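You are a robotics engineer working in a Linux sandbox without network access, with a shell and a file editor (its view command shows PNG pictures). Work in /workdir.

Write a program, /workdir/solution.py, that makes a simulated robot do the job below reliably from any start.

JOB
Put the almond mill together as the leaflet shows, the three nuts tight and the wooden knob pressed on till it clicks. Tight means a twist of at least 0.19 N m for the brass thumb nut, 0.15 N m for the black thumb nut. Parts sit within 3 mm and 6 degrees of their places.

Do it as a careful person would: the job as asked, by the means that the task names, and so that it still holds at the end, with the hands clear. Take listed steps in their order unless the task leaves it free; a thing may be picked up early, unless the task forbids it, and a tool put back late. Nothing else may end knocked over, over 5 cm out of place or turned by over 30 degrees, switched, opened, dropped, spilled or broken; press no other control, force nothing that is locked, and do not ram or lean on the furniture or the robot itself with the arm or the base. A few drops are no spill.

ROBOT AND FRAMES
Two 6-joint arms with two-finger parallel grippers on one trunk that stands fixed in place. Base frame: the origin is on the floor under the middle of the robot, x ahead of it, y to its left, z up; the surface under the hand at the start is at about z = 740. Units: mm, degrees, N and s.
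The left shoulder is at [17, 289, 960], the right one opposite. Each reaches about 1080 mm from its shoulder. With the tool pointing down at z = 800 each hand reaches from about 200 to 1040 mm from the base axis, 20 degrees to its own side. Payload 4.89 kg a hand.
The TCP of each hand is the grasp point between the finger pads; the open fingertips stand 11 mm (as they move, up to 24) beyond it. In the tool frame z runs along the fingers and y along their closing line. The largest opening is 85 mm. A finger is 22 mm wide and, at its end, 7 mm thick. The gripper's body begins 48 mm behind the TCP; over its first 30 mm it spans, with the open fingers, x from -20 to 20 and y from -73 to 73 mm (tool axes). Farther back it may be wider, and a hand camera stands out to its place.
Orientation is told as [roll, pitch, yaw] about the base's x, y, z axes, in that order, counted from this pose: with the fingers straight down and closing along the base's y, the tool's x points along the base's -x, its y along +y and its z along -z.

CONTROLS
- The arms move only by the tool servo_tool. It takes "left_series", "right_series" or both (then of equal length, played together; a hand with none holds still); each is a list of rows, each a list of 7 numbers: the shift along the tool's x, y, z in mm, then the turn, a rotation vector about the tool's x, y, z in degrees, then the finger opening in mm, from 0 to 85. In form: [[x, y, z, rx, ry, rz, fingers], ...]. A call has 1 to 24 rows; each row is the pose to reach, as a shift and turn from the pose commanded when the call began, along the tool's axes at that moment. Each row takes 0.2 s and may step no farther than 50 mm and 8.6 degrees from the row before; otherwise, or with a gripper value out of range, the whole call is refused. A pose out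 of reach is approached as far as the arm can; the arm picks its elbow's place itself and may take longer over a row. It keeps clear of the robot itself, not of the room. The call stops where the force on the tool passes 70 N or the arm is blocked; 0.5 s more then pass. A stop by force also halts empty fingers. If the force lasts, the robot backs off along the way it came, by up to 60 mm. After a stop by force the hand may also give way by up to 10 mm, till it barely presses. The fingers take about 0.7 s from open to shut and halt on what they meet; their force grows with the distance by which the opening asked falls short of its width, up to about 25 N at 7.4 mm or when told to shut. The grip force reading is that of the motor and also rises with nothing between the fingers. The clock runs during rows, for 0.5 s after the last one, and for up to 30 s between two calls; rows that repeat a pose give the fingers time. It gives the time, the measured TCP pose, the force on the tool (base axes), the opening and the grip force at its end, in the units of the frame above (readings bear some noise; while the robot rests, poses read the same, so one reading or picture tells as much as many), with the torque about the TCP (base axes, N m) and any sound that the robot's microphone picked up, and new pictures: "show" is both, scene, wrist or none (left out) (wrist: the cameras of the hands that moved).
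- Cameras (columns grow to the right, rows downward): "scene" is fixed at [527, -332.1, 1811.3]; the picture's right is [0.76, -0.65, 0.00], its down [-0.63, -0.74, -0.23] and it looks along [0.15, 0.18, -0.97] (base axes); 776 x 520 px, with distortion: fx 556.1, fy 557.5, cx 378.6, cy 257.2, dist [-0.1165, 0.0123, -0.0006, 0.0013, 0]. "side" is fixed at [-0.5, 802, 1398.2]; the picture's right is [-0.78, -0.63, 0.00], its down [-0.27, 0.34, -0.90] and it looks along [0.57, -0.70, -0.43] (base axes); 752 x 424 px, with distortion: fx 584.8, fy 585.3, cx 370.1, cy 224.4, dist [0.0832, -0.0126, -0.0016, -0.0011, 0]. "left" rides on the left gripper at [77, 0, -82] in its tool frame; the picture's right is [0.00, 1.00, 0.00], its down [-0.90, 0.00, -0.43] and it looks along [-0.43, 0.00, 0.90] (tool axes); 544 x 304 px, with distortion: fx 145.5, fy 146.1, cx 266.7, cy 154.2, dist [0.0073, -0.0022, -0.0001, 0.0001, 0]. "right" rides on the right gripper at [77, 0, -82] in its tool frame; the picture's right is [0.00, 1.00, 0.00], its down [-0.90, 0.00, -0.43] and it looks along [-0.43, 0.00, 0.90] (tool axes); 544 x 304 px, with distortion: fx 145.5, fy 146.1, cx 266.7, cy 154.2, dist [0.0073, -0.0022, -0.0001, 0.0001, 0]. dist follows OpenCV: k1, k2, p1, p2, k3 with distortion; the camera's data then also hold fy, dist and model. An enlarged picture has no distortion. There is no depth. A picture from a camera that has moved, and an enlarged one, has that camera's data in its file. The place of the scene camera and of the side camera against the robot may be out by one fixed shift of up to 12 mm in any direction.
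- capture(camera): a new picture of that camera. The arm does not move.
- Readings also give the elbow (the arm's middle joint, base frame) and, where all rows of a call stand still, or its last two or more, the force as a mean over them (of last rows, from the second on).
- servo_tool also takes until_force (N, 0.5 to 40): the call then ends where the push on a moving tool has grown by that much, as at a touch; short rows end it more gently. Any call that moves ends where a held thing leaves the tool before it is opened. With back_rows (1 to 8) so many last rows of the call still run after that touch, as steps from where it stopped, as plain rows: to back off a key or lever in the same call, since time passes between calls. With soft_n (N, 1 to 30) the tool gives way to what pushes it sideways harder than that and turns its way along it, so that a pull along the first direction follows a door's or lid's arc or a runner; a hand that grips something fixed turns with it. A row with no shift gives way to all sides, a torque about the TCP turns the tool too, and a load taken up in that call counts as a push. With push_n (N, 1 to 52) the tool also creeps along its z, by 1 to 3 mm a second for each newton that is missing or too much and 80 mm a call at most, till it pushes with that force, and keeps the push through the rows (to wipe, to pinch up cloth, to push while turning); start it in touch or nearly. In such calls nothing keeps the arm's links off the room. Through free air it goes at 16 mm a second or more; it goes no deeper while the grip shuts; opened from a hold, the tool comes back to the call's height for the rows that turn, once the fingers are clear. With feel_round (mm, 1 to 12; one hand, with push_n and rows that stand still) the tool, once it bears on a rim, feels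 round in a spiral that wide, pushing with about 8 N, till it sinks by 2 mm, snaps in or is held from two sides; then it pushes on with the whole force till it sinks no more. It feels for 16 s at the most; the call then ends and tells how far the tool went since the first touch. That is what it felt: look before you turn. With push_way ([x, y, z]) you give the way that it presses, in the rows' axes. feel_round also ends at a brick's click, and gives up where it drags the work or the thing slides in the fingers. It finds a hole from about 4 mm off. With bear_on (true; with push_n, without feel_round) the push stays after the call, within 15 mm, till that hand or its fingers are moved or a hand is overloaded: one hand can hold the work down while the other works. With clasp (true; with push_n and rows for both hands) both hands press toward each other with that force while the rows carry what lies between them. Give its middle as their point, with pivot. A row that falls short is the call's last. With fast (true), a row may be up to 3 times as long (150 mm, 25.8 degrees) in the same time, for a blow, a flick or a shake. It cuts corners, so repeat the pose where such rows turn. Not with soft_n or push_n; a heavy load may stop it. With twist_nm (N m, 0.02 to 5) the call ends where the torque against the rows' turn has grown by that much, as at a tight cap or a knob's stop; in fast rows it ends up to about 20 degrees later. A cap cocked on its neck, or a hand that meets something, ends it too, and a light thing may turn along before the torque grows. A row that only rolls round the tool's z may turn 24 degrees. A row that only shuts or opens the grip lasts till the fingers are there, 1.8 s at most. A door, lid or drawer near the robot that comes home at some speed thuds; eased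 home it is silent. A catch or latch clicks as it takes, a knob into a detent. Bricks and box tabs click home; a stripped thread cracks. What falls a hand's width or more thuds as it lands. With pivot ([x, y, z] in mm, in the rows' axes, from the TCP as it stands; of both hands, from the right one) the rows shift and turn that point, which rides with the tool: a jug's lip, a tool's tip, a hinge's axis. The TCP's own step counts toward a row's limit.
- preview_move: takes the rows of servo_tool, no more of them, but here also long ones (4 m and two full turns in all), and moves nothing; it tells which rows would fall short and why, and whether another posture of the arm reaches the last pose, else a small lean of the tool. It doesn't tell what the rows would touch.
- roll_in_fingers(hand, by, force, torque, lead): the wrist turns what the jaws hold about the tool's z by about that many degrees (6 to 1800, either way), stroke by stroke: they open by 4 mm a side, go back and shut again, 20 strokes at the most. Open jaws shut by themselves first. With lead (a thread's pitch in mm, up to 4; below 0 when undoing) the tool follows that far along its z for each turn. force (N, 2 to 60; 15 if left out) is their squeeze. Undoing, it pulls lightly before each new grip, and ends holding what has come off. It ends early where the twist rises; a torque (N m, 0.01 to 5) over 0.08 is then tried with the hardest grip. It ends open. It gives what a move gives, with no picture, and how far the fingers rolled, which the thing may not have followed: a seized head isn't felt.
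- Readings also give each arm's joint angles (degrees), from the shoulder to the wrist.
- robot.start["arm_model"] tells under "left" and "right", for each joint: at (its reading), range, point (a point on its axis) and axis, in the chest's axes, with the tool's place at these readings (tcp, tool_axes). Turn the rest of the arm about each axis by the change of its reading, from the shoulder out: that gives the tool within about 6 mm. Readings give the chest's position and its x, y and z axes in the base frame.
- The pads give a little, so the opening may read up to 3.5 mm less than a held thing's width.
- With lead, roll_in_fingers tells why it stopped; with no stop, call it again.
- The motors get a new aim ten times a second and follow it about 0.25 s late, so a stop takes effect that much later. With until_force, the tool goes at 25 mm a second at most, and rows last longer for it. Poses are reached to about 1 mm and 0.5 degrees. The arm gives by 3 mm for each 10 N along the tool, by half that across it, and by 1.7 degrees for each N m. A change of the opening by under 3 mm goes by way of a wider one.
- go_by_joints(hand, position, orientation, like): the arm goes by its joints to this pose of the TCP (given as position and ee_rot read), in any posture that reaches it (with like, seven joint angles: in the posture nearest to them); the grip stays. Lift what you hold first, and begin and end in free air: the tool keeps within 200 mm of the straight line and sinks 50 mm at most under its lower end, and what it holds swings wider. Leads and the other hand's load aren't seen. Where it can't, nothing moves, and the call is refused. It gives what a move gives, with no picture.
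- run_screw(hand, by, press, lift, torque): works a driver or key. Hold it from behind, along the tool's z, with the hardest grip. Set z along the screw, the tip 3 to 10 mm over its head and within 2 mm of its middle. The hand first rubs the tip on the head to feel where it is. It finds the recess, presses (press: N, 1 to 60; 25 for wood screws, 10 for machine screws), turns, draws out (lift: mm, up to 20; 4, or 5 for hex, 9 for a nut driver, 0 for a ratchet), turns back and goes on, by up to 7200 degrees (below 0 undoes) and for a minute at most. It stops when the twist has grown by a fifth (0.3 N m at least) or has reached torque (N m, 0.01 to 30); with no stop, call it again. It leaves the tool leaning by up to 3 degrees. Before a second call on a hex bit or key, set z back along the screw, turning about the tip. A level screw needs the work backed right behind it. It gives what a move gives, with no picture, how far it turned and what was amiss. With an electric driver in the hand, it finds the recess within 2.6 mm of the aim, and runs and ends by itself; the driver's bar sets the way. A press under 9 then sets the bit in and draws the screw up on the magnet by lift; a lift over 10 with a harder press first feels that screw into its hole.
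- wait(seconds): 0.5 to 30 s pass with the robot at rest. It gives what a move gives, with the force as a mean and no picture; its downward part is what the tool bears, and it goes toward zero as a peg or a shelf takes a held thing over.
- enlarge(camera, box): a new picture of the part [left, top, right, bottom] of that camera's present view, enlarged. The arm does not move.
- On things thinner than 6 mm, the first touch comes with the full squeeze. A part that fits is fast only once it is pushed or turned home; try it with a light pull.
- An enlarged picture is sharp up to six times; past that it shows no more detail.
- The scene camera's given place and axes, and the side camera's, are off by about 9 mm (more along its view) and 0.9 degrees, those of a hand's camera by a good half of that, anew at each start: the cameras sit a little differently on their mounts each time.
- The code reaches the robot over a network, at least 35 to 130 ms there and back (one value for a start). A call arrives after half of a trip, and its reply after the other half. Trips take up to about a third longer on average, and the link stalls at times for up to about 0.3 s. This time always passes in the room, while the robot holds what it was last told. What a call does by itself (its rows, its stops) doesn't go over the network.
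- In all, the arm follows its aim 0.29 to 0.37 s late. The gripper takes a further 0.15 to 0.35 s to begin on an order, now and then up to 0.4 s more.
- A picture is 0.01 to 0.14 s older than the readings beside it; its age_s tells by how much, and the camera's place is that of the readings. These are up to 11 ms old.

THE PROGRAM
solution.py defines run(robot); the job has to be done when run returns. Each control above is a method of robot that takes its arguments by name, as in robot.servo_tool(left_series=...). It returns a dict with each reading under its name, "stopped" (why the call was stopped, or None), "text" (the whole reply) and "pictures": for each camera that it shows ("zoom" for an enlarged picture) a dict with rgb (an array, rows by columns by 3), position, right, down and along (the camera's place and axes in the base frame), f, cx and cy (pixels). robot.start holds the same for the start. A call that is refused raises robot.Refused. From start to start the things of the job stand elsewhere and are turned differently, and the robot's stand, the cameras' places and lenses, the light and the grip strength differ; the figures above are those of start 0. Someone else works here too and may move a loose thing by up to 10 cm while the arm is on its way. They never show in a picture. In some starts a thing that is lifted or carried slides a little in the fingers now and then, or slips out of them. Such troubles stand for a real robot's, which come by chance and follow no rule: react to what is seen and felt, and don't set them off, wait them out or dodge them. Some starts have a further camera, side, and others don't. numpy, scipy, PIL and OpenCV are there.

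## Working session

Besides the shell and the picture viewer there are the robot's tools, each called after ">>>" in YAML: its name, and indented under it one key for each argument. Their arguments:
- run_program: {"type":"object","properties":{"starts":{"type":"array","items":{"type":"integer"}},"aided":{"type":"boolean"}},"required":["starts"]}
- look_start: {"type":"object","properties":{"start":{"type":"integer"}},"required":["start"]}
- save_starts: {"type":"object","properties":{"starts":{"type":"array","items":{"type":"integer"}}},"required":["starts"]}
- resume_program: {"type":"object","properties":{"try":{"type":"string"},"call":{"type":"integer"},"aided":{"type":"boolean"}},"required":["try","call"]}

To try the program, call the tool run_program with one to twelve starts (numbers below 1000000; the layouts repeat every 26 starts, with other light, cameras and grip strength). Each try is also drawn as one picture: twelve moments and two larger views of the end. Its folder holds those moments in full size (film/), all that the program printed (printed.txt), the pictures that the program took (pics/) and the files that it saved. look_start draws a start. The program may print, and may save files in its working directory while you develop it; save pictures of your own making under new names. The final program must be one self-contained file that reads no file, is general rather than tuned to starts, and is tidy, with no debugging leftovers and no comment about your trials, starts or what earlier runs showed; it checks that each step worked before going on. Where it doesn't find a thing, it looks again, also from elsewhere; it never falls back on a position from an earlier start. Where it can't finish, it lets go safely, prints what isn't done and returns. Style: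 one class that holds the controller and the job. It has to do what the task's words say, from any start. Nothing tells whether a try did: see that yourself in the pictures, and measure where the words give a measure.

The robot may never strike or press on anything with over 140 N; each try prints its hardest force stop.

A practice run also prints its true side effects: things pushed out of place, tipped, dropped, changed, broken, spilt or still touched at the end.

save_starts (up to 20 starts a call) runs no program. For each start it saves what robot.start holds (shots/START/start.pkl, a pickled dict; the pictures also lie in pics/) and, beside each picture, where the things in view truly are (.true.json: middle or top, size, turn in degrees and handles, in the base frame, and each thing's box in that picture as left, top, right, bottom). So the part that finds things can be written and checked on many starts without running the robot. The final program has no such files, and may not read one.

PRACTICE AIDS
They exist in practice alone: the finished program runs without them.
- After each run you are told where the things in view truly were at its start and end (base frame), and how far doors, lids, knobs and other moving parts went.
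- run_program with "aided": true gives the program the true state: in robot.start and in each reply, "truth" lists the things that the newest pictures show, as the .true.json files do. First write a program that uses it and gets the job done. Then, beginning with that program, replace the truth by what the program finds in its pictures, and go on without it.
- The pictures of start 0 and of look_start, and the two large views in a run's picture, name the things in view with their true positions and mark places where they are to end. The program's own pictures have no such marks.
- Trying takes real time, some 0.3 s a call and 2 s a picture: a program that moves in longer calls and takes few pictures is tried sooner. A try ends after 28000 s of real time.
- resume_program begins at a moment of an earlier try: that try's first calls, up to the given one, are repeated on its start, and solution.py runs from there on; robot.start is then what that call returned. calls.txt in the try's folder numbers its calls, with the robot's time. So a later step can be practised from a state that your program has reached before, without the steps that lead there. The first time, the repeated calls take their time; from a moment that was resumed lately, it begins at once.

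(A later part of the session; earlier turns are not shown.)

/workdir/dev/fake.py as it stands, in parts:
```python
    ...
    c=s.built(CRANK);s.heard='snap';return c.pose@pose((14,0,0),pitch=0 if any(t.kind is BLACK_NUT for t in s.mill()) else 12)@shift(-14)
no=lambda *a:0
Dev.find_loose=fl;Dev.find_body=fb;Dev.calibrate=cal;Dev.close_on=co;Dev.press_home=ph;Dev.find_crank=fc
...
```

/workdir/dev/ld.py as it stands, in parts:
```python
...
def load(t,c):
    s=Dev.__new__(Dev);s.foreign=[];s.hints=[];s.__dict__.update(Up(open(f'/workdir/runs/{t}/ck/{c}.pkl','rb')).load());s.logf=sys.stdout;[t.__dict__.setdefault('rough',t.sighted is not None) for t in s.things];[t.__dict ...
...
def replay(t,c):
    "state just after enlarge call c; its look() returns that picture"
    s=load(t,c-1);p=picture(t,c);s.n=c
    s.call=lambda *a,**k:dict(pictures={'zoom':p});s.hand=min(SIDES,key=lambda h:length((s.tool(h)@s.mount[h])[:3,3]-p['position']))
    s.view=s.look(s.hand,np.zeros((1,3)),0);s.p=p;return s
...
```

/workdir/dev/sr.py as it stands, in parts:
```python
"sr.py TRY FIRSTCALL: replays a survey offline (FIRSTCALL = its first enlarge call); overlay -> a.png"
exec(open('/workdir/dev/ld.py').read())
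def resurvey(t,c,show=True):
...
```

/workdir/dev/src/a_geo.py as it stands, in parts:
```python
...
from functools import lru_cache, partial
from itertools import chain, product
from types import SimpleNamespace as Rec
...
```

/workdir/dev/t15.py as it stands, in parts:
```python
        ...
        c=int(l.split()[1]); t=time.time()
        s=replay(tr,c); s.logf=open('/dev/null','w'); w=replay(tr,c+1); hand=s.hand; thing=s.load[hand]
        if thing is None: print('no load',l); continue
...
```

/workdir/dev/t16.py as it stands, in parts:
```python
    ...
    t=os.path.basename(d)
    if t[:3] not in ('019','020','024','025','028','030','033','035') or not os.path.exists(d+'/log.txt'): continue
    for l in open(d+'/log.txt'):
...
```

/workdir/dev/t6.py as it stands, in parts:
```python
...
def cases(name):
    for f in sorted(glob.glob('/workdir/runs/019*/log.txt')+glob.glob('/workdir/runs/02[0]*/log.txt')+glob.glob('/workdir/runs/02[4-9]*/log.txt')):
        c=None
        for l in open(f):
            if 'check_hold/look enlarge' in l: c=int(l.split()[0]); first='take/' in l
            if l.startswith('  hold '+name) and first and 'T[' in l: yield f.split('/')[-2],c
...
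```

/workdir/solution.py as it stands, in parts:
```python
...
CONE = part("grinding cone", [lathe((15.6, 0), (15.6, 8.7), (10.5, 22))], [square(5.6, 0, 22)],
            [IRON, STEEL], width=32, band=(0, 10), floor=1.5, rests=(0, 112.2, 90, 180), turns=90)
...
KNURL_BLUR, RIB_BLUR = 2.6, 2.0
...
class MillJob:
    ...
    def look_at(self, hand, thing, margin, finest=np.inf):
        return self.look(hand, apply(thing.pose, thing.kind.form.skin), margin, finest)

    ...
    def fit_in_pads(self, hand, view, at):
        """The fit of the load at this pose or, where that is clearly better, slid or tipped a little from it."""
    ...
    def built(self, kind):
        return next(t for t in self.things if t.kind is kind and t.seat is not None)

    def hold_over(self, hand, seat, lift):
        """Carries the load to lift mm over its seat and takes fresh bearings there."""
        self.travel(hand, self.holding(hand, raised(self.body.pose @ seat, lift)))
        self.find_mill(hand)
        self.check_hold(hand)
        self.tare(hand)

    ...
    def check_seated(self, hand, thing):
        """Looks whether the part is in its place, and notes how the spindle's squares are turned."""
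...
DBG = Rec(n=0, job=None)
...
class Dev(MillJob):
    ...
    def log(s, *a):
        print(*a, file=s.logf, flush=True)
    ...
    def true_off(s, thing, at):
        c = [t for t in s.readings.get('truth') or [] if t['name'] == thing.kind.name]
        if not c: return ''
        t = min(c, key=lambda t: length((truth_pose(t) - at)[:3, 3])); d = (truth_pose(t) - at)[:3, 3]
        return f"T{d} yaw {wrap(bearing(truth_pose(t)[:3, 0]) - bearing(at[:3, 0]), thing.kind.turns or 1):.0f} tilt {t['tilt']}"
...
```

```bash
cd /workdir/dev; sed -i 's/^from itertools import chain, product/from itertools import chain, product, starmap/' src/a_geo.py; ./mk.sh x6.py; cp ../solution.py /tmp/sol_a.py; sed -i 's/^no=lambda \*a:0/no=lambda *a,**k:0/' fake.py; export OMP_NUM_THREADS=1; rm -f /tmp/fp*.pkl
cat > t18.py <<'E'
"t18.py: cone holds and seated checks with the present model, against truth"
exec(open('/workdir/dev/ld.py').read()); DBG.job=None
for d in sorted(glob.glob('/workdir/runs/0[23][08]_start*')):
    t=os.path.basename(d); L=open(d+'/log.txt').read().split('\n'); out=[]
    for i,l in enumerate(L):
        if 'check_hold/look enlarge' in l and 'hold_over' in l and any(q.startswith('  hold grinding cone') for q in L[i:i+5]):
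            c=int(l.split()[0]); s=replay(t,c); th=s.load[s.hand]
            if not th or th.kind is not CONE: continue
            s.logf=open('/dev/null','w'); s.readings['truth']=load(t,c).readings['truth']; old=load(t,c); ot=old.load[s.hand]
            f=s.fit_in_pads(s.hand,s.look_at(s.hand,th,10,KNURL_BLUR),th.pose)
            out.append(f"old {old.true_off(ot,ot.pose)[:32]} new {s.true_off(th,f.pose)[:32]} {f.support:.2f}")
        if 'cone/stack/check_seated/look enlarge' in l:
            c=int(l.split()[0]); s=replay(t,c); s.say=lambda *a:out.append(f'seen {a[2][:3]} {a[3]} (old {[q for q in L[i:i+6] if "seen" in q][0].split("]")[1].split()[0]})'); s.check_seated(s.hand,s.built(CONE))
    print(t,*out,flush=True)
E
(python3 fake.py 16 0 7 15 > /tmp/f.txt 2>&1 &); python3 t18.py 2>&1 | cut -c1-220; python3 sr.py 035_start25 3 | grep -E "survey|bush|cone|hints"; sleep 100; cat /tmp/f.txt
```

```text
020_start26 old T[ 0.23  1.09 -0.81] yaw 5 tilt  new T[ 0.22  1.05 -0.81] yaw 5 tilt  0.73 seen [ 1.07 -0.19 -0.  ] 0.55 (old 0.49)
020_start27
020_start28 old T[-0.68 -0.4  -0.47] yaw 3 tilt  new T[-0.74 -0.41 -0.53] yaw 3 tilt  0.88 seen [0.17 0.21 0.02] 0.55 (old 0.43)
020_start30 old T[0.52 0.78 0.4 ] yaw 1 tilt 0 new T[0.65 0.91 0.55] yaw 1 tilt 0 0.71 seen [-0.32  0.51 -0.04] 0.49 (old 0.48)
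020_start31 old T[-0.18  0.74 -0.7 ] yaw -0 tilt new T[-0.38  0.75 -0.96] yaw -0 tilt 0.86 seen [0.09 0.43 0.05] 0.59 (old 0.46)
020_start32
020_start34 old T[-1.84  0.26 -1.66] yaw -1 tilt new T[-1.87  0.27 -1.7 ] yaw -1 tilt 0.79 seen [-0.55  0.72  0.09] 0.6 (old 0.5)
020_start42
028_start40 old T[-0.07  0.24  0.26] yaw 0 tilt  new T[-0.07  0.24  0.26] yaw 0 tilt  0.79 seen [ 0.61 -0.31  0.05] 0.53 (old 0.43)
028_start43 old T[-0.87  0.4  -0.93] yaw -1 tilt new T[-0.92  0.4  -0.89] yaw -1 tilt 0.66 seen [ 0.38 -0.02  0.02] 0.54 (old 0.55)
028_start44 old T[-0.77 -0.58 -0.24] yaw 6 tilt  new T[-0.72 -0.57 -0.21] yaw 6 tilt  0.85 seen [ 0.59 -0.36  0.08] 0.59 (old 0.52)
028_start45 old T[-1.27  0.04 -0.24] yaw -3 tilt new T[ 1.43 -0.24 -0.26] yaw -3 tilt 0.98 seen [1.15 0.59 0.03] 0.6 (old 0.5)
028_start52 old T[ 0.88  0.15 -0.29] yaw -0 tilt new T[ 0.87  0.13 -0.28] yaw -0 tilt 0.84 seen [ 1.35 -0.04 -0.01] 0.55 (old 0.48)
028_start58 old T[-0.3   0.42 -1.23] yaw 4 tilt  new T[-0.28  0.42 -1.23] yaw 4 tilt  0.88 seen [ 0.26 -0.3  -0.04] 0.6 (old 0.47)
028_start68
028_start89 old T[-0.05  0.03 -0.4 ] yaw -1 tilt new T[-0.06  0.03 -0.41] yaw -1 tilt 0.85 seen [0.06 0.47 0.02] 0.58 (old 0.52)
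030_start120
030_start53 old T[ 0.16 -0.49  0.25] yaw -2 tilt new T[ 0.   -0.51  0.4 ] yaw -2 tilt 0.69 seen [-0.01 -0.53  0.01] 0.56 (old 0.52)
030_start64 old T[-0.16  0.24 -0.69] yaw 1 tilt  new T[-0.13  0.25 -0.69] yaw 1 tilt  0.84 seen [ 0.07 -0.2   0.14] 0.59 (old 0.51)
030_start70 old T[-1.45 -0.17 -0.56] yaw -0 tilt new T[-1.45 -0.16 -0.56] yaw -0 tilt 0.81 seen [ 0.26  0.92 -0.02] 0.54 (old 0.48)
030_start87 old T[-0.82 -0.3  -1.14] yaw -7 tilt new T[-0.79 -0.3  -1.13] yaw -7 tilt 0.89 seen [-0.47 -0.13  0.13] 0.59 (old 0.48)
030_start88 old T[-1.99 -0.25 -0.49] yaw 7 tilt  new T[ 1.28 -0.72 -1.01] yaw 7 tilt  0.90 seen [ 0.91 -2.05  0.04] 0.53 (old 0.51)
030_start91 old T[ 0.35 -0.12 -0.21] yaw -0 tilt new T[ 0.36 -0.13 -0.21] yaw -0 tilt 0.98 seen [ 0.54  2.09 -0.05] 0.59 (old 0.49)
030_start94
survey ['mill body'] []
hints []
   bronze bush [563. 130. 748.] off -1 z.z 1.0 []
   grinding cone [677. 327. 751.] off -1 z.z 1.0 []
   bronze bush [788. 110. 751.] off -1 z.z 0.48 []
== 16
survey ['mill body'] []
slid to [678.1 -59.5 740. ]
The mill is put together.
calls 354 clock 485
84s draw:l0 cone:l0 body:r0 draw:r0 draw:r0 bush:l0 spin:l0 cone:l45 ring:l45 hopp:r30 brid:r15 nut:r15 nut:l0 nut:r30 nut:r0 bush:l0 coll:r0 cran:r0 nut:r0 cran:l67 knob:r15 [2, 2, 4, 2, 1, 1, 2, 1, 1, 0, 2, 1, 1, 1]
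```

```bash
cat /tmp/f.txt | tail -40; cd /workdir/dev; ls; wc -l src/*; cat mk.sh; cat x6.py; ps aux | grep python | head
```

```text
== 16
survey ['mill body'] []
slid to [678.1 -59.5 740. ]
The mill is put together.
calls 354 clock 485
84s draw:l0 cone:l0 body:r0 draw:r0 draw:r0 bush:l0 spin:l0 cone:l45 ring:l45 hopp:r30 brid:r15 nut:r15 nut:l0 nut:r30 nut:r0 bush:l0 coll:r0 cran:r0 nut:r0 cran:l67 knob:r15 [2, 2, 4, 2, 1, 1, 2, 1, 1, 0, 2, 1, 1, 1]
== 0
survey ['mill body'] []
The mill is put together.
calls 332 clock 431
73s hopp:r0 draw:r0 draw:r15 bush:l0 spin:l0 cone:l45 ring:l45 hopp:r30 brid:r0 nut:r0 nut:r30 nut:l0 bush:l0 coll:r0 cran:r0 nut:r0 nut:l0 cran:r67 knob:r0 [1, 3, 3, 1, 1, 1, 1, 1, 1, 1, 0, 1, 0, 0]
a.png
b.png
base.py
body.pkl
c.png
cal0.py
cal1.py
col0.py
d.png
dims.py
dims2.py
e1.py
e2.py
e3.py
e4.py
e5.py
e6.py
e7.py
e8.py
ed.py
fake.py
g0.png
g1.png
geo.py
harness.py
ld.py
leaf.png
leaf_a.png
leaf_b.png
leaf_c.png
m.py
mk.sh
mosaic.py
room0.py
shapes0.py
sr.py
src
src_v0
src_v1
src_v2
src_v3
src_v4
src_v5
src_v6
src_v7
src_v8
sv.py
t0.py
t1.py
t10.py
t11.py
t12.py
t13.py
t14.py
t15.py
t16.py
t17.py
t18.py
t2.py
t3.py
t4.py
t5.py
t6.py
t7.py
t8.py
t9.py
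tr.py
u.py
why.py
x1.py
x10.py
x11.py
x12.py
x13.py
x2.py
x3.py
x4.py
x5.py
x6.py
x7.py
x8.py
x9.py
xlib.py
   210 src/a_geo.py
   151 src/b_parts.py
   152 src/c_vision.py
   306 src/d_survey.py
   621 src/e_ctrl.py
   244 src/f_find.py
   766 src/g_job.py
  2450 total
#!/bin/bash
# mk.sh EXP : solution.py = src + harness + EXP
cd /workdir/dev; cat src/[a-y]_*.py harness.py "$1" > ../solution.py; python3 -c "import ast;ast.parse(open('../solution.py').read())"
RESUME=[]
def run(robot):
    s=Dev(robot)
    try: s.run()
    except Exception: s.say(traceback.format_exc()[-900:])
    s.save(); print('calls',s.n,'clock',round(s.readings['clock']))
agent    12822  0.0  0.0   4320  2636 ?        S    12:08   0:00 grep python
```

```bash
cd /workdir/dev; cat src/a_geo.py src/b_parts.py
```

```text
"""Puts the almond mill together in the leaflet's order. Units: mm, degrees, N."""

from functools import lru_cache, partial
from itertools import chain, product, starmap
from types import SimpleNamespace as Rec

import cv2
import numpy as np
from scipy.optimize import least_squares
from scipy.spatial.distance import cdist
from scipy.spatial.transform import Rotation

# ---------------------------------------------------------------- poses


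def pose(xyz=(0, 0, 0), yaw=0.0, pitch=0.0, roll=0.0):
    """A 4 x 4 pose: turned about x, then y, then z, then shifted."""
    m = shift(*xyz)
    m[:3, :3] = Rotation.from_euler("xyz", [roll, pitch, yaw], degrees=True).as_matrix()
    return m


def shift(x=0.0, y=0.0, z=0.0):
    m = np.eye(4)
    m[:3, 3] = x, y, z
    return m


def twist(v):
    """The pose of a shift and a rotation vector."""
    m = shift(*v[:3])
    m[:3, :3] = cv2.Rodrigues(np.radians(np.array(v[3:6], float)))[0]
    return m


def untwist(m):
    return np.r_[m[:3, 3], Rotation.from_matrix(m[:3, :3]).as_rotvec(degrees=True)]


def spin(angle):
    return twist([0, 0, 0, 0, 0, angle])


def nudged(m, v):
    """m turned about its own origin and shifted, both along the outer frame's axes."""
    return shift(*m[:3, 3]) @ twist(v) @ shift(*-m[:3, 3]) @ m


def raised(m, height):
    return shift(z=height) @ m


def inv(m):
    out = np.eye(4)
    out[:3, :3] = m[:3, :3].T
    out[:3, 3] = -m[:3, :3].T @ m[:3, 3]
    return out


def apply(m, points):
    """The points carried by one pose, or by each of a stack of poses."""
    if m.ndim == 3:
        return points @ m[:, :3, :3].transpose(0, 2, 1) + m[:, None, :3, 3]
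    return np.asarray(points, float) @ m[:3, :3].T + m[:3, 3]


def length(v):
    return np.linalg.norm(v, axis=-1)


def unit(v):
    return v / np.maximum(length(v), 1e-9)[..., None]


def wrap(angle, period=360.0):
    return (angle + period / 2) % period - period / 2


def bearing(v):
    return np.degrees(np.arctan2(v[1], v[0]))


def lattice(*axes):
    return np.stack(np.meshgrid(*axes, indexing="ij"), -1).reshape(-1, len(axes))


def span(reach, step):
    """Even steps from -reach to reach, zero among them."""
    n = int(np.ceil(reach / step))
    return np.linspace(-reach, reach, 2 * n + 1)


# ---------------------------------------------------------------- shapes


def lathe(*profile, at=shift()):
    """A solid of revolution about z from (radius, height) pairs."""
    r, z = np.array(profile, float).T
    return Rec(r=r, z=z, lo=np.array([-r.max(), -r.max(), z[0]]), hi=np.array([r.max(), r.max(), z[-1]]), at=at)


def cylinder(radius, z0, z1, x=0.0, y=0.0):
    return lathe((radius, z0), (radius, z1), at=shift(x, y))


def box(x0, x1, y0, y1, z0, z1, at=shift()):
    return Rec(r=None, lo=np.array([x0, y0, z0], float), hi=np.array([x1, y1, z1], float), at=at)


def square(half, z0, z1):
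    return box(-half, half, -half, half, z0, z1)


def gap(solid, points):
    """A lower bound of the points' distances from the solid, below zero inside it."""
    x, y, z = np.moveaxis((points - solid.at[:3, 3]) @ solid.at[:3, :3], -1, 0)
    ends = np.maximum(solid.lo[2] - z, z - solid.hi[2])
    if solid.r is not None:
        return np.maximum(ends, np.sqrt(x * x + y * y) - np.interp(z, solid.z, solid.r))
    sides = np.maximum(np.maximum(solid.lo[0] - x, x - solid.hi[0]), np.maximum(solid.lo[1] - y, y - solid.hi[1]))
    return np.maximum(ends, sides)


def inside(form, points, grow=0.0):
    hit = np.all((points > form.lo - grow) & (points < form.hi + grow), axis=-1)
    near = points[hit]
    filled = np.any([gap(solid, near) < grow for solid in form.solids], axis=0)
    for hole in form.holes:
        filled &= gap(hole, near) > -grow
    hit[hit] = filled
    return hit


def skin(solid, step):
    """Points that cover the solid's surface."""
    counts = np.clip(np.ceil((solid.hi - solid.lo) / step).astype(int) + 1, 2, 16)
    u = lattice(*(np.linspace(-1, 1, n) for n in counts))
    u = u[abs(u).max(1) > 0.999]
    p = (solid.lo + solid.hi + u * (solid.hi - solid.lo)) / 2
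    if solid.r is not None:
        p[:, :2] = unit(u[:, :2]) * (abs(u[:, :2]).max(1) * np.interp(p[:, 2], solid.z, solid.r))[:, None]
    return apply(solid.at, p)


def shape(solids, holes=(), grain=6.0):
    """Solids less holes, with points all over the solids and a ball round them."""
    skins = [skin(solid, grain) for solid in solids]
    points = np.vstack(skins)
    lo, hi = points.min(0), points.max(0)
    return Rec(solids=list(solids), holes=list(holes), skins=skins, skin=points, lo=lo - 0.5, hi=hi + 0.5,
               middle=(lo + hi) / 2, radius=length(points - (lo + hi) / 2).max())


def rims(solid, step):
    """Points and tangents along the circles of a lathe or the twelve edges of a box."""
    runs = []
    if solid.r is None:
        for a in range(3):
            n = int(np.clip((solid.hi[a] - solid.lo[a]) / step, 5, 40))
            axes = [(solid.lo[k], solid.hi[k]) for k in range(3)]
            axes[a] = np.linspace(solid.lo[a], solid.hi[a], n + 2)[1:-1]
            runs.append((lattice(*axes), np.tile(np.eye(3)[a], (4 * n, 1))))
    else:
        for r, z in zip(solid.r, solid.z):
            a = np.linspace(0, 2 * np.pi, int(np.clip(2 * np.pi * r / step, 20, 72)), endpoint=False)
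            runs.append((np.c_[r * np.cos(a), r * np.sin(a), z + 0 * a], np.c_[-np.sin(a), np.cos(a), 0 * a]))
    return [(apply(solid.at, p), t @ solid.at[:3, :3].T) for p, t in runs]


def creases(form, step):
    """Points, tangents and outward directions along the sharp edges of the shape's surface."""
    p, t = (np.vstack(v) for v in zip(*(run for s in form.solids + form.holes for run in rims(s, step))))
    u = unit(np.cross(t, np.where(abs(t[:, 2:]) > 0.9, [1, 0, 0], [0, 0, 1])))
    a = (np.arange(24)[:, None, None] + 0.5) * np.pi / 12
    ways = np.cos(a) * u + np.sin(a) * np.cross(t, u)
    free = ~inside(form, p + 0.3 * ways)
    share = free.mean(0)
    keep = (share > 0.1) & (share < 0.9) & (abs(share - 0.5) > 0.06)
    return p[keep], t[keep], unit((ways * free[..., None]).sum(0))[keep]


def brows(form, eye, step):
    """Points, tangents and outward directions along the lathes' soft bends, where these make the outline."""
    for solid in (s for s in form.solids if s.r is not None):
        slopes, e = np.diff(solid.r) / np.diff(solid.z), apply(inv(solid.at), eye)
        for (p, t), r, z, below, above in zip(rims(solid, step)[1:], solid.r[1:], solid.z[1:], slopes, slopes[1:]):
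            out = np.cross(t, solid.at[:3, 2])
            ahead = out @ (eye - solid.at[:3, 3]) - r
            keep = ((ahead - below * (e[2] - z)) * (ahead - above * (e[2] - z)) < 0) & (0 < below - above < 0.41)
            yield p[keep], t[keep], out[keep]


def flanks(form, eye, step):
    """Points, tangents and outward directions along the lathes' sides as seen from eye."""
    for solid in (s for s in form.solids if s.r is not None):
        e, axes = apply(inv(solid.at), eye), solid.at[:3, :3]
        for r0, r1, z0, z1 in zip(solid.r, solid.r[1:], solid.z, solid.z[1:]):
            slope = (r1 - r0) / (z1 - z0)
            cosine = (r0 + slope * (e[2] - z0)) / max(length(e[:2]), 1e-6)
            if abs(cosine) > 0.95 or z1 - z0 < 2:
                continue
            n = int(np.clip((z1 - z0) / step, 2, 30))
            k = (np.arange(n)[:, None] + 0.5) / n
            for a in np.arctan2(e[1], e[0]) + np.array([-1, 1]) * np.arccos(cosine):
                d = np.array([np.cos(a), np.sin(a), 0])
                along = (r1 - r0) * d + [0, 0, z1 - z0]
                yield (apply(solid.at, r0 * d + [0, 0, z0] + k * along), np.tile(axes @ unit(along), (n, 1)),
                       np.tile(axes @ unit(d - [0, 0, slope]), (n, 1)))


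# ---------------------------------------------------------------- the mill's parts

POST = 62.0
CRANK_PIN = 76.3
CRANK_BEARING, ROOMY_BEARING = -35.0, -128.0
CRANK_DROOP = 13.0
DRAWER_SEAT = pose((0, -45.3, 6), 90)
DRAWER_KNOB = 17.8
KNOB_AXIS = pose((0, 0, 20.8), pitch=-90)
BODY_AND_LANE = box(-85, 85, -170, 60, 0, 60)
KNOB_ON_CRANK = shift(CRANK_PIN, 0, 7.4)
BLOCK_HOLES = (-50, 0, 50)


def part(name, solids, holes, tints, width, band, floor, rests=(0, 90, 180), turns=None, grip_x=None, step=1.5):
    """A kind of part, standing on its origin.

    The pads take it where it is `width` wide, between the heights in `band`, and keep above `floor`:
    across its y at grip_x, else across its axis. It can lie tipped about its y by the angles in `rests`,
    and a long one can lean from there. `turns` is the turn that leaves it unchanged, None if any does.
    """
    def on_ground(angles):
        return [raised(pose(pitch=a), -apply(pose(pitch=a), form.skin)[:, 2].min()) for a in angles]

    form = shape(solids, holes, grain=4 * step)
    leanings = [rest + lean for rest in rests for lean in (18, -18, 36, -36, 54, -54) if form.radius > 50]
    return Rec(name=name, form=form, step=step, creases=creases(form, step), tints=np.array(tints), width=width,
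               band=band, floor=floor, rests=on_ground(rests), leanings=on_ground(leanings), turns=turns, grip_x=grip_x)


# Colours, as tints against the bench's wood.
GREEN, RED, BROWN, CREAM = (-0.56, 0.12, 0.0), (0.85, 0.22, -0.9), (0.18, -0.08, -0.87), (-0.07, 0.03, -0.15)
WHITE, STEEL, BLACK, IRON = (-0.15, 0.21, 0.42), (-0.15, 0.18, -0.1), (-0.16, 0.23, -0.8), (-0.04, 0.08, -0.85)
BRASS, BRONZE, BOXWOOD = (0.06, -0.67, -0.25), (0.28, -0.4, -0.2), (0.07, -0.05, -0.55)
RED_GLINT, BRONZE_SHADE = (0.55, 0.22, -0.5), (0.35, -0.58, -0.7)
BRASS_GLINTS, BRONZE_GLINTS = [(-0.05, -0.45, 0.3), (-0.14, -0.15, 0.45)], [(0.1, -0.25, 0.3), (-0.1, 0.0, 0.4)]

BODY = part(
    "mill body",
    [box(-85, 85, -60, 60, 0, 6), box(-73.2, -28.8, -45.3, 48.2, 6, 44.5), box(28.8, 73.2, -45.3, 48.2, 6, 44.5),
     box(-28.8, 28.8, 42, 48.2, 6, 44.5), box(-75, 75, -45.1, 51.1, 44.5, 55.5), cylinder(32, 55.5, 61),
     *(cylinder(6.4, 55.5, 144, x) for x in (-POST, POST)),
     *(lathe((2.9, 144), (2.9, 162), (2, 163), at=shift(x)) for x in (-POST, POST))],
    [lathe((26.6, 55.5), (26.6, 59.5), (27.2, 61), (27.2, 80)), cylinder(8.05, 44, 55.5),
     *(cylinder(4.25, 44, 55.5, y=y) for y in (-17.5, 17.5))],
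    [GREEN], width=64, band=(57, 61), floor=56.7, rests=[0], turns=360, step=3)
DRAWER = part(
    "flour drawer",
    [box(0, 83.3, -27.8, 27.8, 0, 33.3), box(-4.9, 0, -29.5, 29.5, 0, 40),
     lathe((4, 4.9), (4, 16), at=KNOB_AXIS), lathe((8.9, 16), (8.9, 23), (6.5, 26), at=KNOB_AXIS)],
    [box(3, 81, -25.4, 25.4, 3, 33.3)],
    [BOXWOOD, BROWN], width=55.6, band=(10, 32), floor=9, rests=(0, 90, 175.4), turns=360, grip_x=14.5, step=2.5)
BUSH = part("bronze bush", [cylinder(7.4, 0, 8), cylinder(11.8, 8, 17)], [lathe((6, 0), (5.3, 1), (5.3, 17))],
            [BRONZE, BRONZE_SHADE, *BRONZE_GLINTS], width=23.6, band=(9, 17), floor=10.5, rests=(0, 90, 61.2, 180))
SPINDLE = part(
    "mill spindle",
    [lathe((4, 0), (5, 1.5), (5, 15)), cylinder(9, 15, 19.2), square(5.04, 19.2, 37.3), cylinder(4.95, 37.3, 123.2),
     square(3.45, 123.2, 130.3), cylinder(2.7, 130.3, 143)], [],
    [STEEL, WHITE, IRON], width=9.9, band=(92, 122), floor=85, rests=[92.9], turns=90)
CONE = part("grinding cone", [lathe((15.6, 0), (15.6, 8.7), (10.5, 22))], [square(5.6, 0, 22)],
            [IRON, STEEL], width=32, band=(0, 10), floor=1.5, rests=(0, 112.2, 90, 180), turns=90)
RING = part("grinding ring", [cylinder(26.05, 0, 30)], [lathe((19.1, 0), (21.5, 30))],
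            [IRON, STEEL], width=52.1, band=(14, 30), floor=12, step=2)
HOPPER = part("mill hopper", [lathe((29.8, 0), (29.8, 28), (38.3, 53))],
              [cylinder(26.7, 0, 8), lathe((22.1, 8), (35.7, 53))],
              [CREAM], width=76.6, band=(50, 53), floor=38, rests=(0, 81, 180), step=2.5)
BRIDGE = part("mill bridge", [box(-76, 76, -13, 13, 0, 8)],
              [cylinder(8.25, 0, 8), *(cylinder(3.7, 0, 8, x) for x in (-POST, POST))],
              [GREEN], width=26, band=(0, 8), floor=1.5, rests=[0], turns=180, grip_x=0, step=2.5)
BRASS_NUT = part("brass thumb nut", [cylinder(7.5, 0, 3.8), cylinder(12.55, 3.8, 14)], [cylinder(3.25, 0, 14)],
                 [BRASS, *BRASS_GLINTS], width=25.8, band=(4, 14), floor=4)
COLLAR = part("red collar", [cylinder(14.05, 0, 12)], [cylinder(5.3, 0, 12)],
              [RED, RED_GLINT], width=28.4, band=(0, 12), floor=2, rests=(0, 90))
CRANK = part("mill crank", [box(-11.9, 88.2, -11, 11, 0, 7.4), cylinder(4, 7.4, 24, CRANK_PIN)], [square(3.95, 0, 7.4)],
             [STEEL, WHITE], width=22, band=(0, 7.4), floor=1.5, rests=(0, 190.7), turns=360, grip_x=8, step=2)
BLACK_NUT = part("black thumb nut", [cylinder(7.9, 0, 4.8), cylinder(12.4, 4.8, 16), lathe((9, 16), (5.8, 19))],
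                 [cylinder(2.9, 0, 13)], [BLACK], width=25.6, band=(5, 16), floor=4.5, rests=(0, 90, 46.8, 180))
KNOB = part("wooden knob", [lathe((11.45, 0), (11.45, 17), (14.5, 24), (14.5, 32.8), (8.5, 39))],
            [cylinder(4.2, 0, 17)], [BROWN], width=29, band=(24, 33), floor=15, rests=(0, 82.8, 134, 180))
BLOCK = part("parts block", [box(-85, 85, -30, 30, 0, 20)], [cylinder(6, 5, 20, x) for x in BLOCK_HOLES],
             [WHITE], width=60, band=(0, 20), floor=2, rests=[0], turns=180, grip_x=0, step=3)
LEAFLET = part("leaflet", [box(0, 1, -213, 213, 0, 305, pose(pitch=30))], [],
               [WHITE], width=0, band=None, floor=0, rests=[0], turns=360, step=6)
TOPS = [(BODY, 55.5), (BLOCK, 20.0)]
KIT = [BODY, BLOCK, DRAWER, BUSH, BUSH, SPINDLE, CONE, RING, HOPPER, BRIDGE, BRASS_NUT, BRASS_NUT, COLLAR, CRANK,
       BLACK_NUT, KNOB]

# ---------------------------------------------------------------- the robot

SIDES = {"left": 1, "right": -1}
DOWN = np.diag([-1.0, 1.0, -1.0, 1.0])
CAMERA_MOUNT = shift(77, 0, -82) @ pose(pitch=-25.44) @ spin(90)
UPPER_ARM, FOREARM, WRIST_SIDE, WRIST_AHEAD, WRIST_TO_TCP = 425.0, 392.0, 134.0, 100.0, 242.0
FULL_OPENING = 85.0


def pointing(xyz, yaw, tilt=0.0):
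    """A tool pose whose fingers lean from straight down toward the heading yaw."""
    return pose(xyz, yaw, -tilt) @ DOWN


def finger_tip(opening):
    """How far the fingertips stand beyond the TCP."""
    return np.sqrt(57.5 ** 2 - (opening / 2 - 5.1) ** 2) - 32.7


@lru_cache(maxsize=None)
def gripper(opening):
    """The hand's shape in the tool frame."""
    def link(y0, z0, y1, z1, half_width, side):
        at = side @ pose((0, y0, z0), roll=bearing((y1 - y0, z1 - z0)))
        return box(-half_width, half_width, 0, np.hypot(y1 - y0, z1 - z0), -7, 7, at)

    tip, y = finger_tip(opening), opening / 2
    solids = [box(-20, 20, -42, 42, -100, -48), cylinder(38, -200, -98), box(-57, -33, -15, 15, -125, -85),
              box(64, 101, -15, 15, -119, -85), box(38, 70, -10, 10, -125, -105)]
    for side in (spin(0), spin(180)):
        solids += [box(-11, 11, y, y + 7.5, tip - 37.5, tip, side), box(-8, 8, y + 7.5, y + 13, tip - 38, tip - 6, side),
                   box(-15, 15, y + 3, y + 31, tip - 57, tip - 38, side),
                   link(13, -58, y + 9, tip - 45, 19, side), link(59, -90, y + 24, tip - 50, 12, side)]
    return shape(solids, grain=8.0)


def arm_posture(side, base, tools):
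    """For a stack of tool poses: balls that cover the arm, room left in its joints, and its last joint's turn."""
    z = tools[:, :3, 2]
    wrist = tools[:, :3, 3] - WRIST_TO_TCP * z
    w = wrist - base
    radius = length(w[:, :2])
    heading = np.arctan2(w[:, 1], w[:, 0]) + side * np.arcsin(np.minimum(WRIST_SIDE / radius, 1))
    ahead = np.c_[np.cos(heading), np.sin(heading), 0 * heading]
    left = np.c_[-np.sin(heading), np.cos(heading), 0 * heading]
    u = unit(np.cross(z, left))
    bend = wrist - WRIST_AHEAD * u
    out, up = ((bend - base) * ahead).sum(1), (bend - base)[:, 2]
    stretch = np.hypot(out, up)
    lift = np.arctan2(up, out) + np.arccos(np.clip(
        (UPPER_ARM ** 2 + stretch ** 2 - FOREARM ** 2) / (2 * UPPER_ARM * stretch), -1, 1))
    elbow = base + UPPER_ARM * (np.cos(lift)[:, None] * ahead + np.sin(lift)[:, None] * [0, 0, 1])
    inward = -side * WRIST_SIDE * left
    links = [(base + inward, elbow + inward, 6, 58), (elbow + inward, elbow, 3, 62), (elbow, bend - inward, 8, 47),
             (bend - inward, bend, 4, 52), (bend, wrist, 3, 48), (wrist - 15 * z, wrist + 30 * z, 2, 45)]
    balls = np.stack([a + k * (b - a) for a, b, n, _ in links for k in np.linspace(0, 1, n)], 1)
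    radii = np.concatenate([np.full(n, float(r)) for _, _, n, r in links])
    roll = np.degrees(np.arctan2(-(u * tools[:, :3, 1]).sum(1), -(u * tools[:, :3, 0]).sum(1)))
    reach = (UPPER_ARM + FOREARM - 10 - stretch) / 4
    room = np.array([reach, (stretch - 190) / 4, (radius - 190) / 4,
                     (170 - abs(roll)) / 3, 60 * (0.96 - abs((z * left).sum(1)))]).min(1)
    return Rec(balls=balls, radii=radii, room=room, reach=reach, heading=np.degrees(heading), roll=roll)
```

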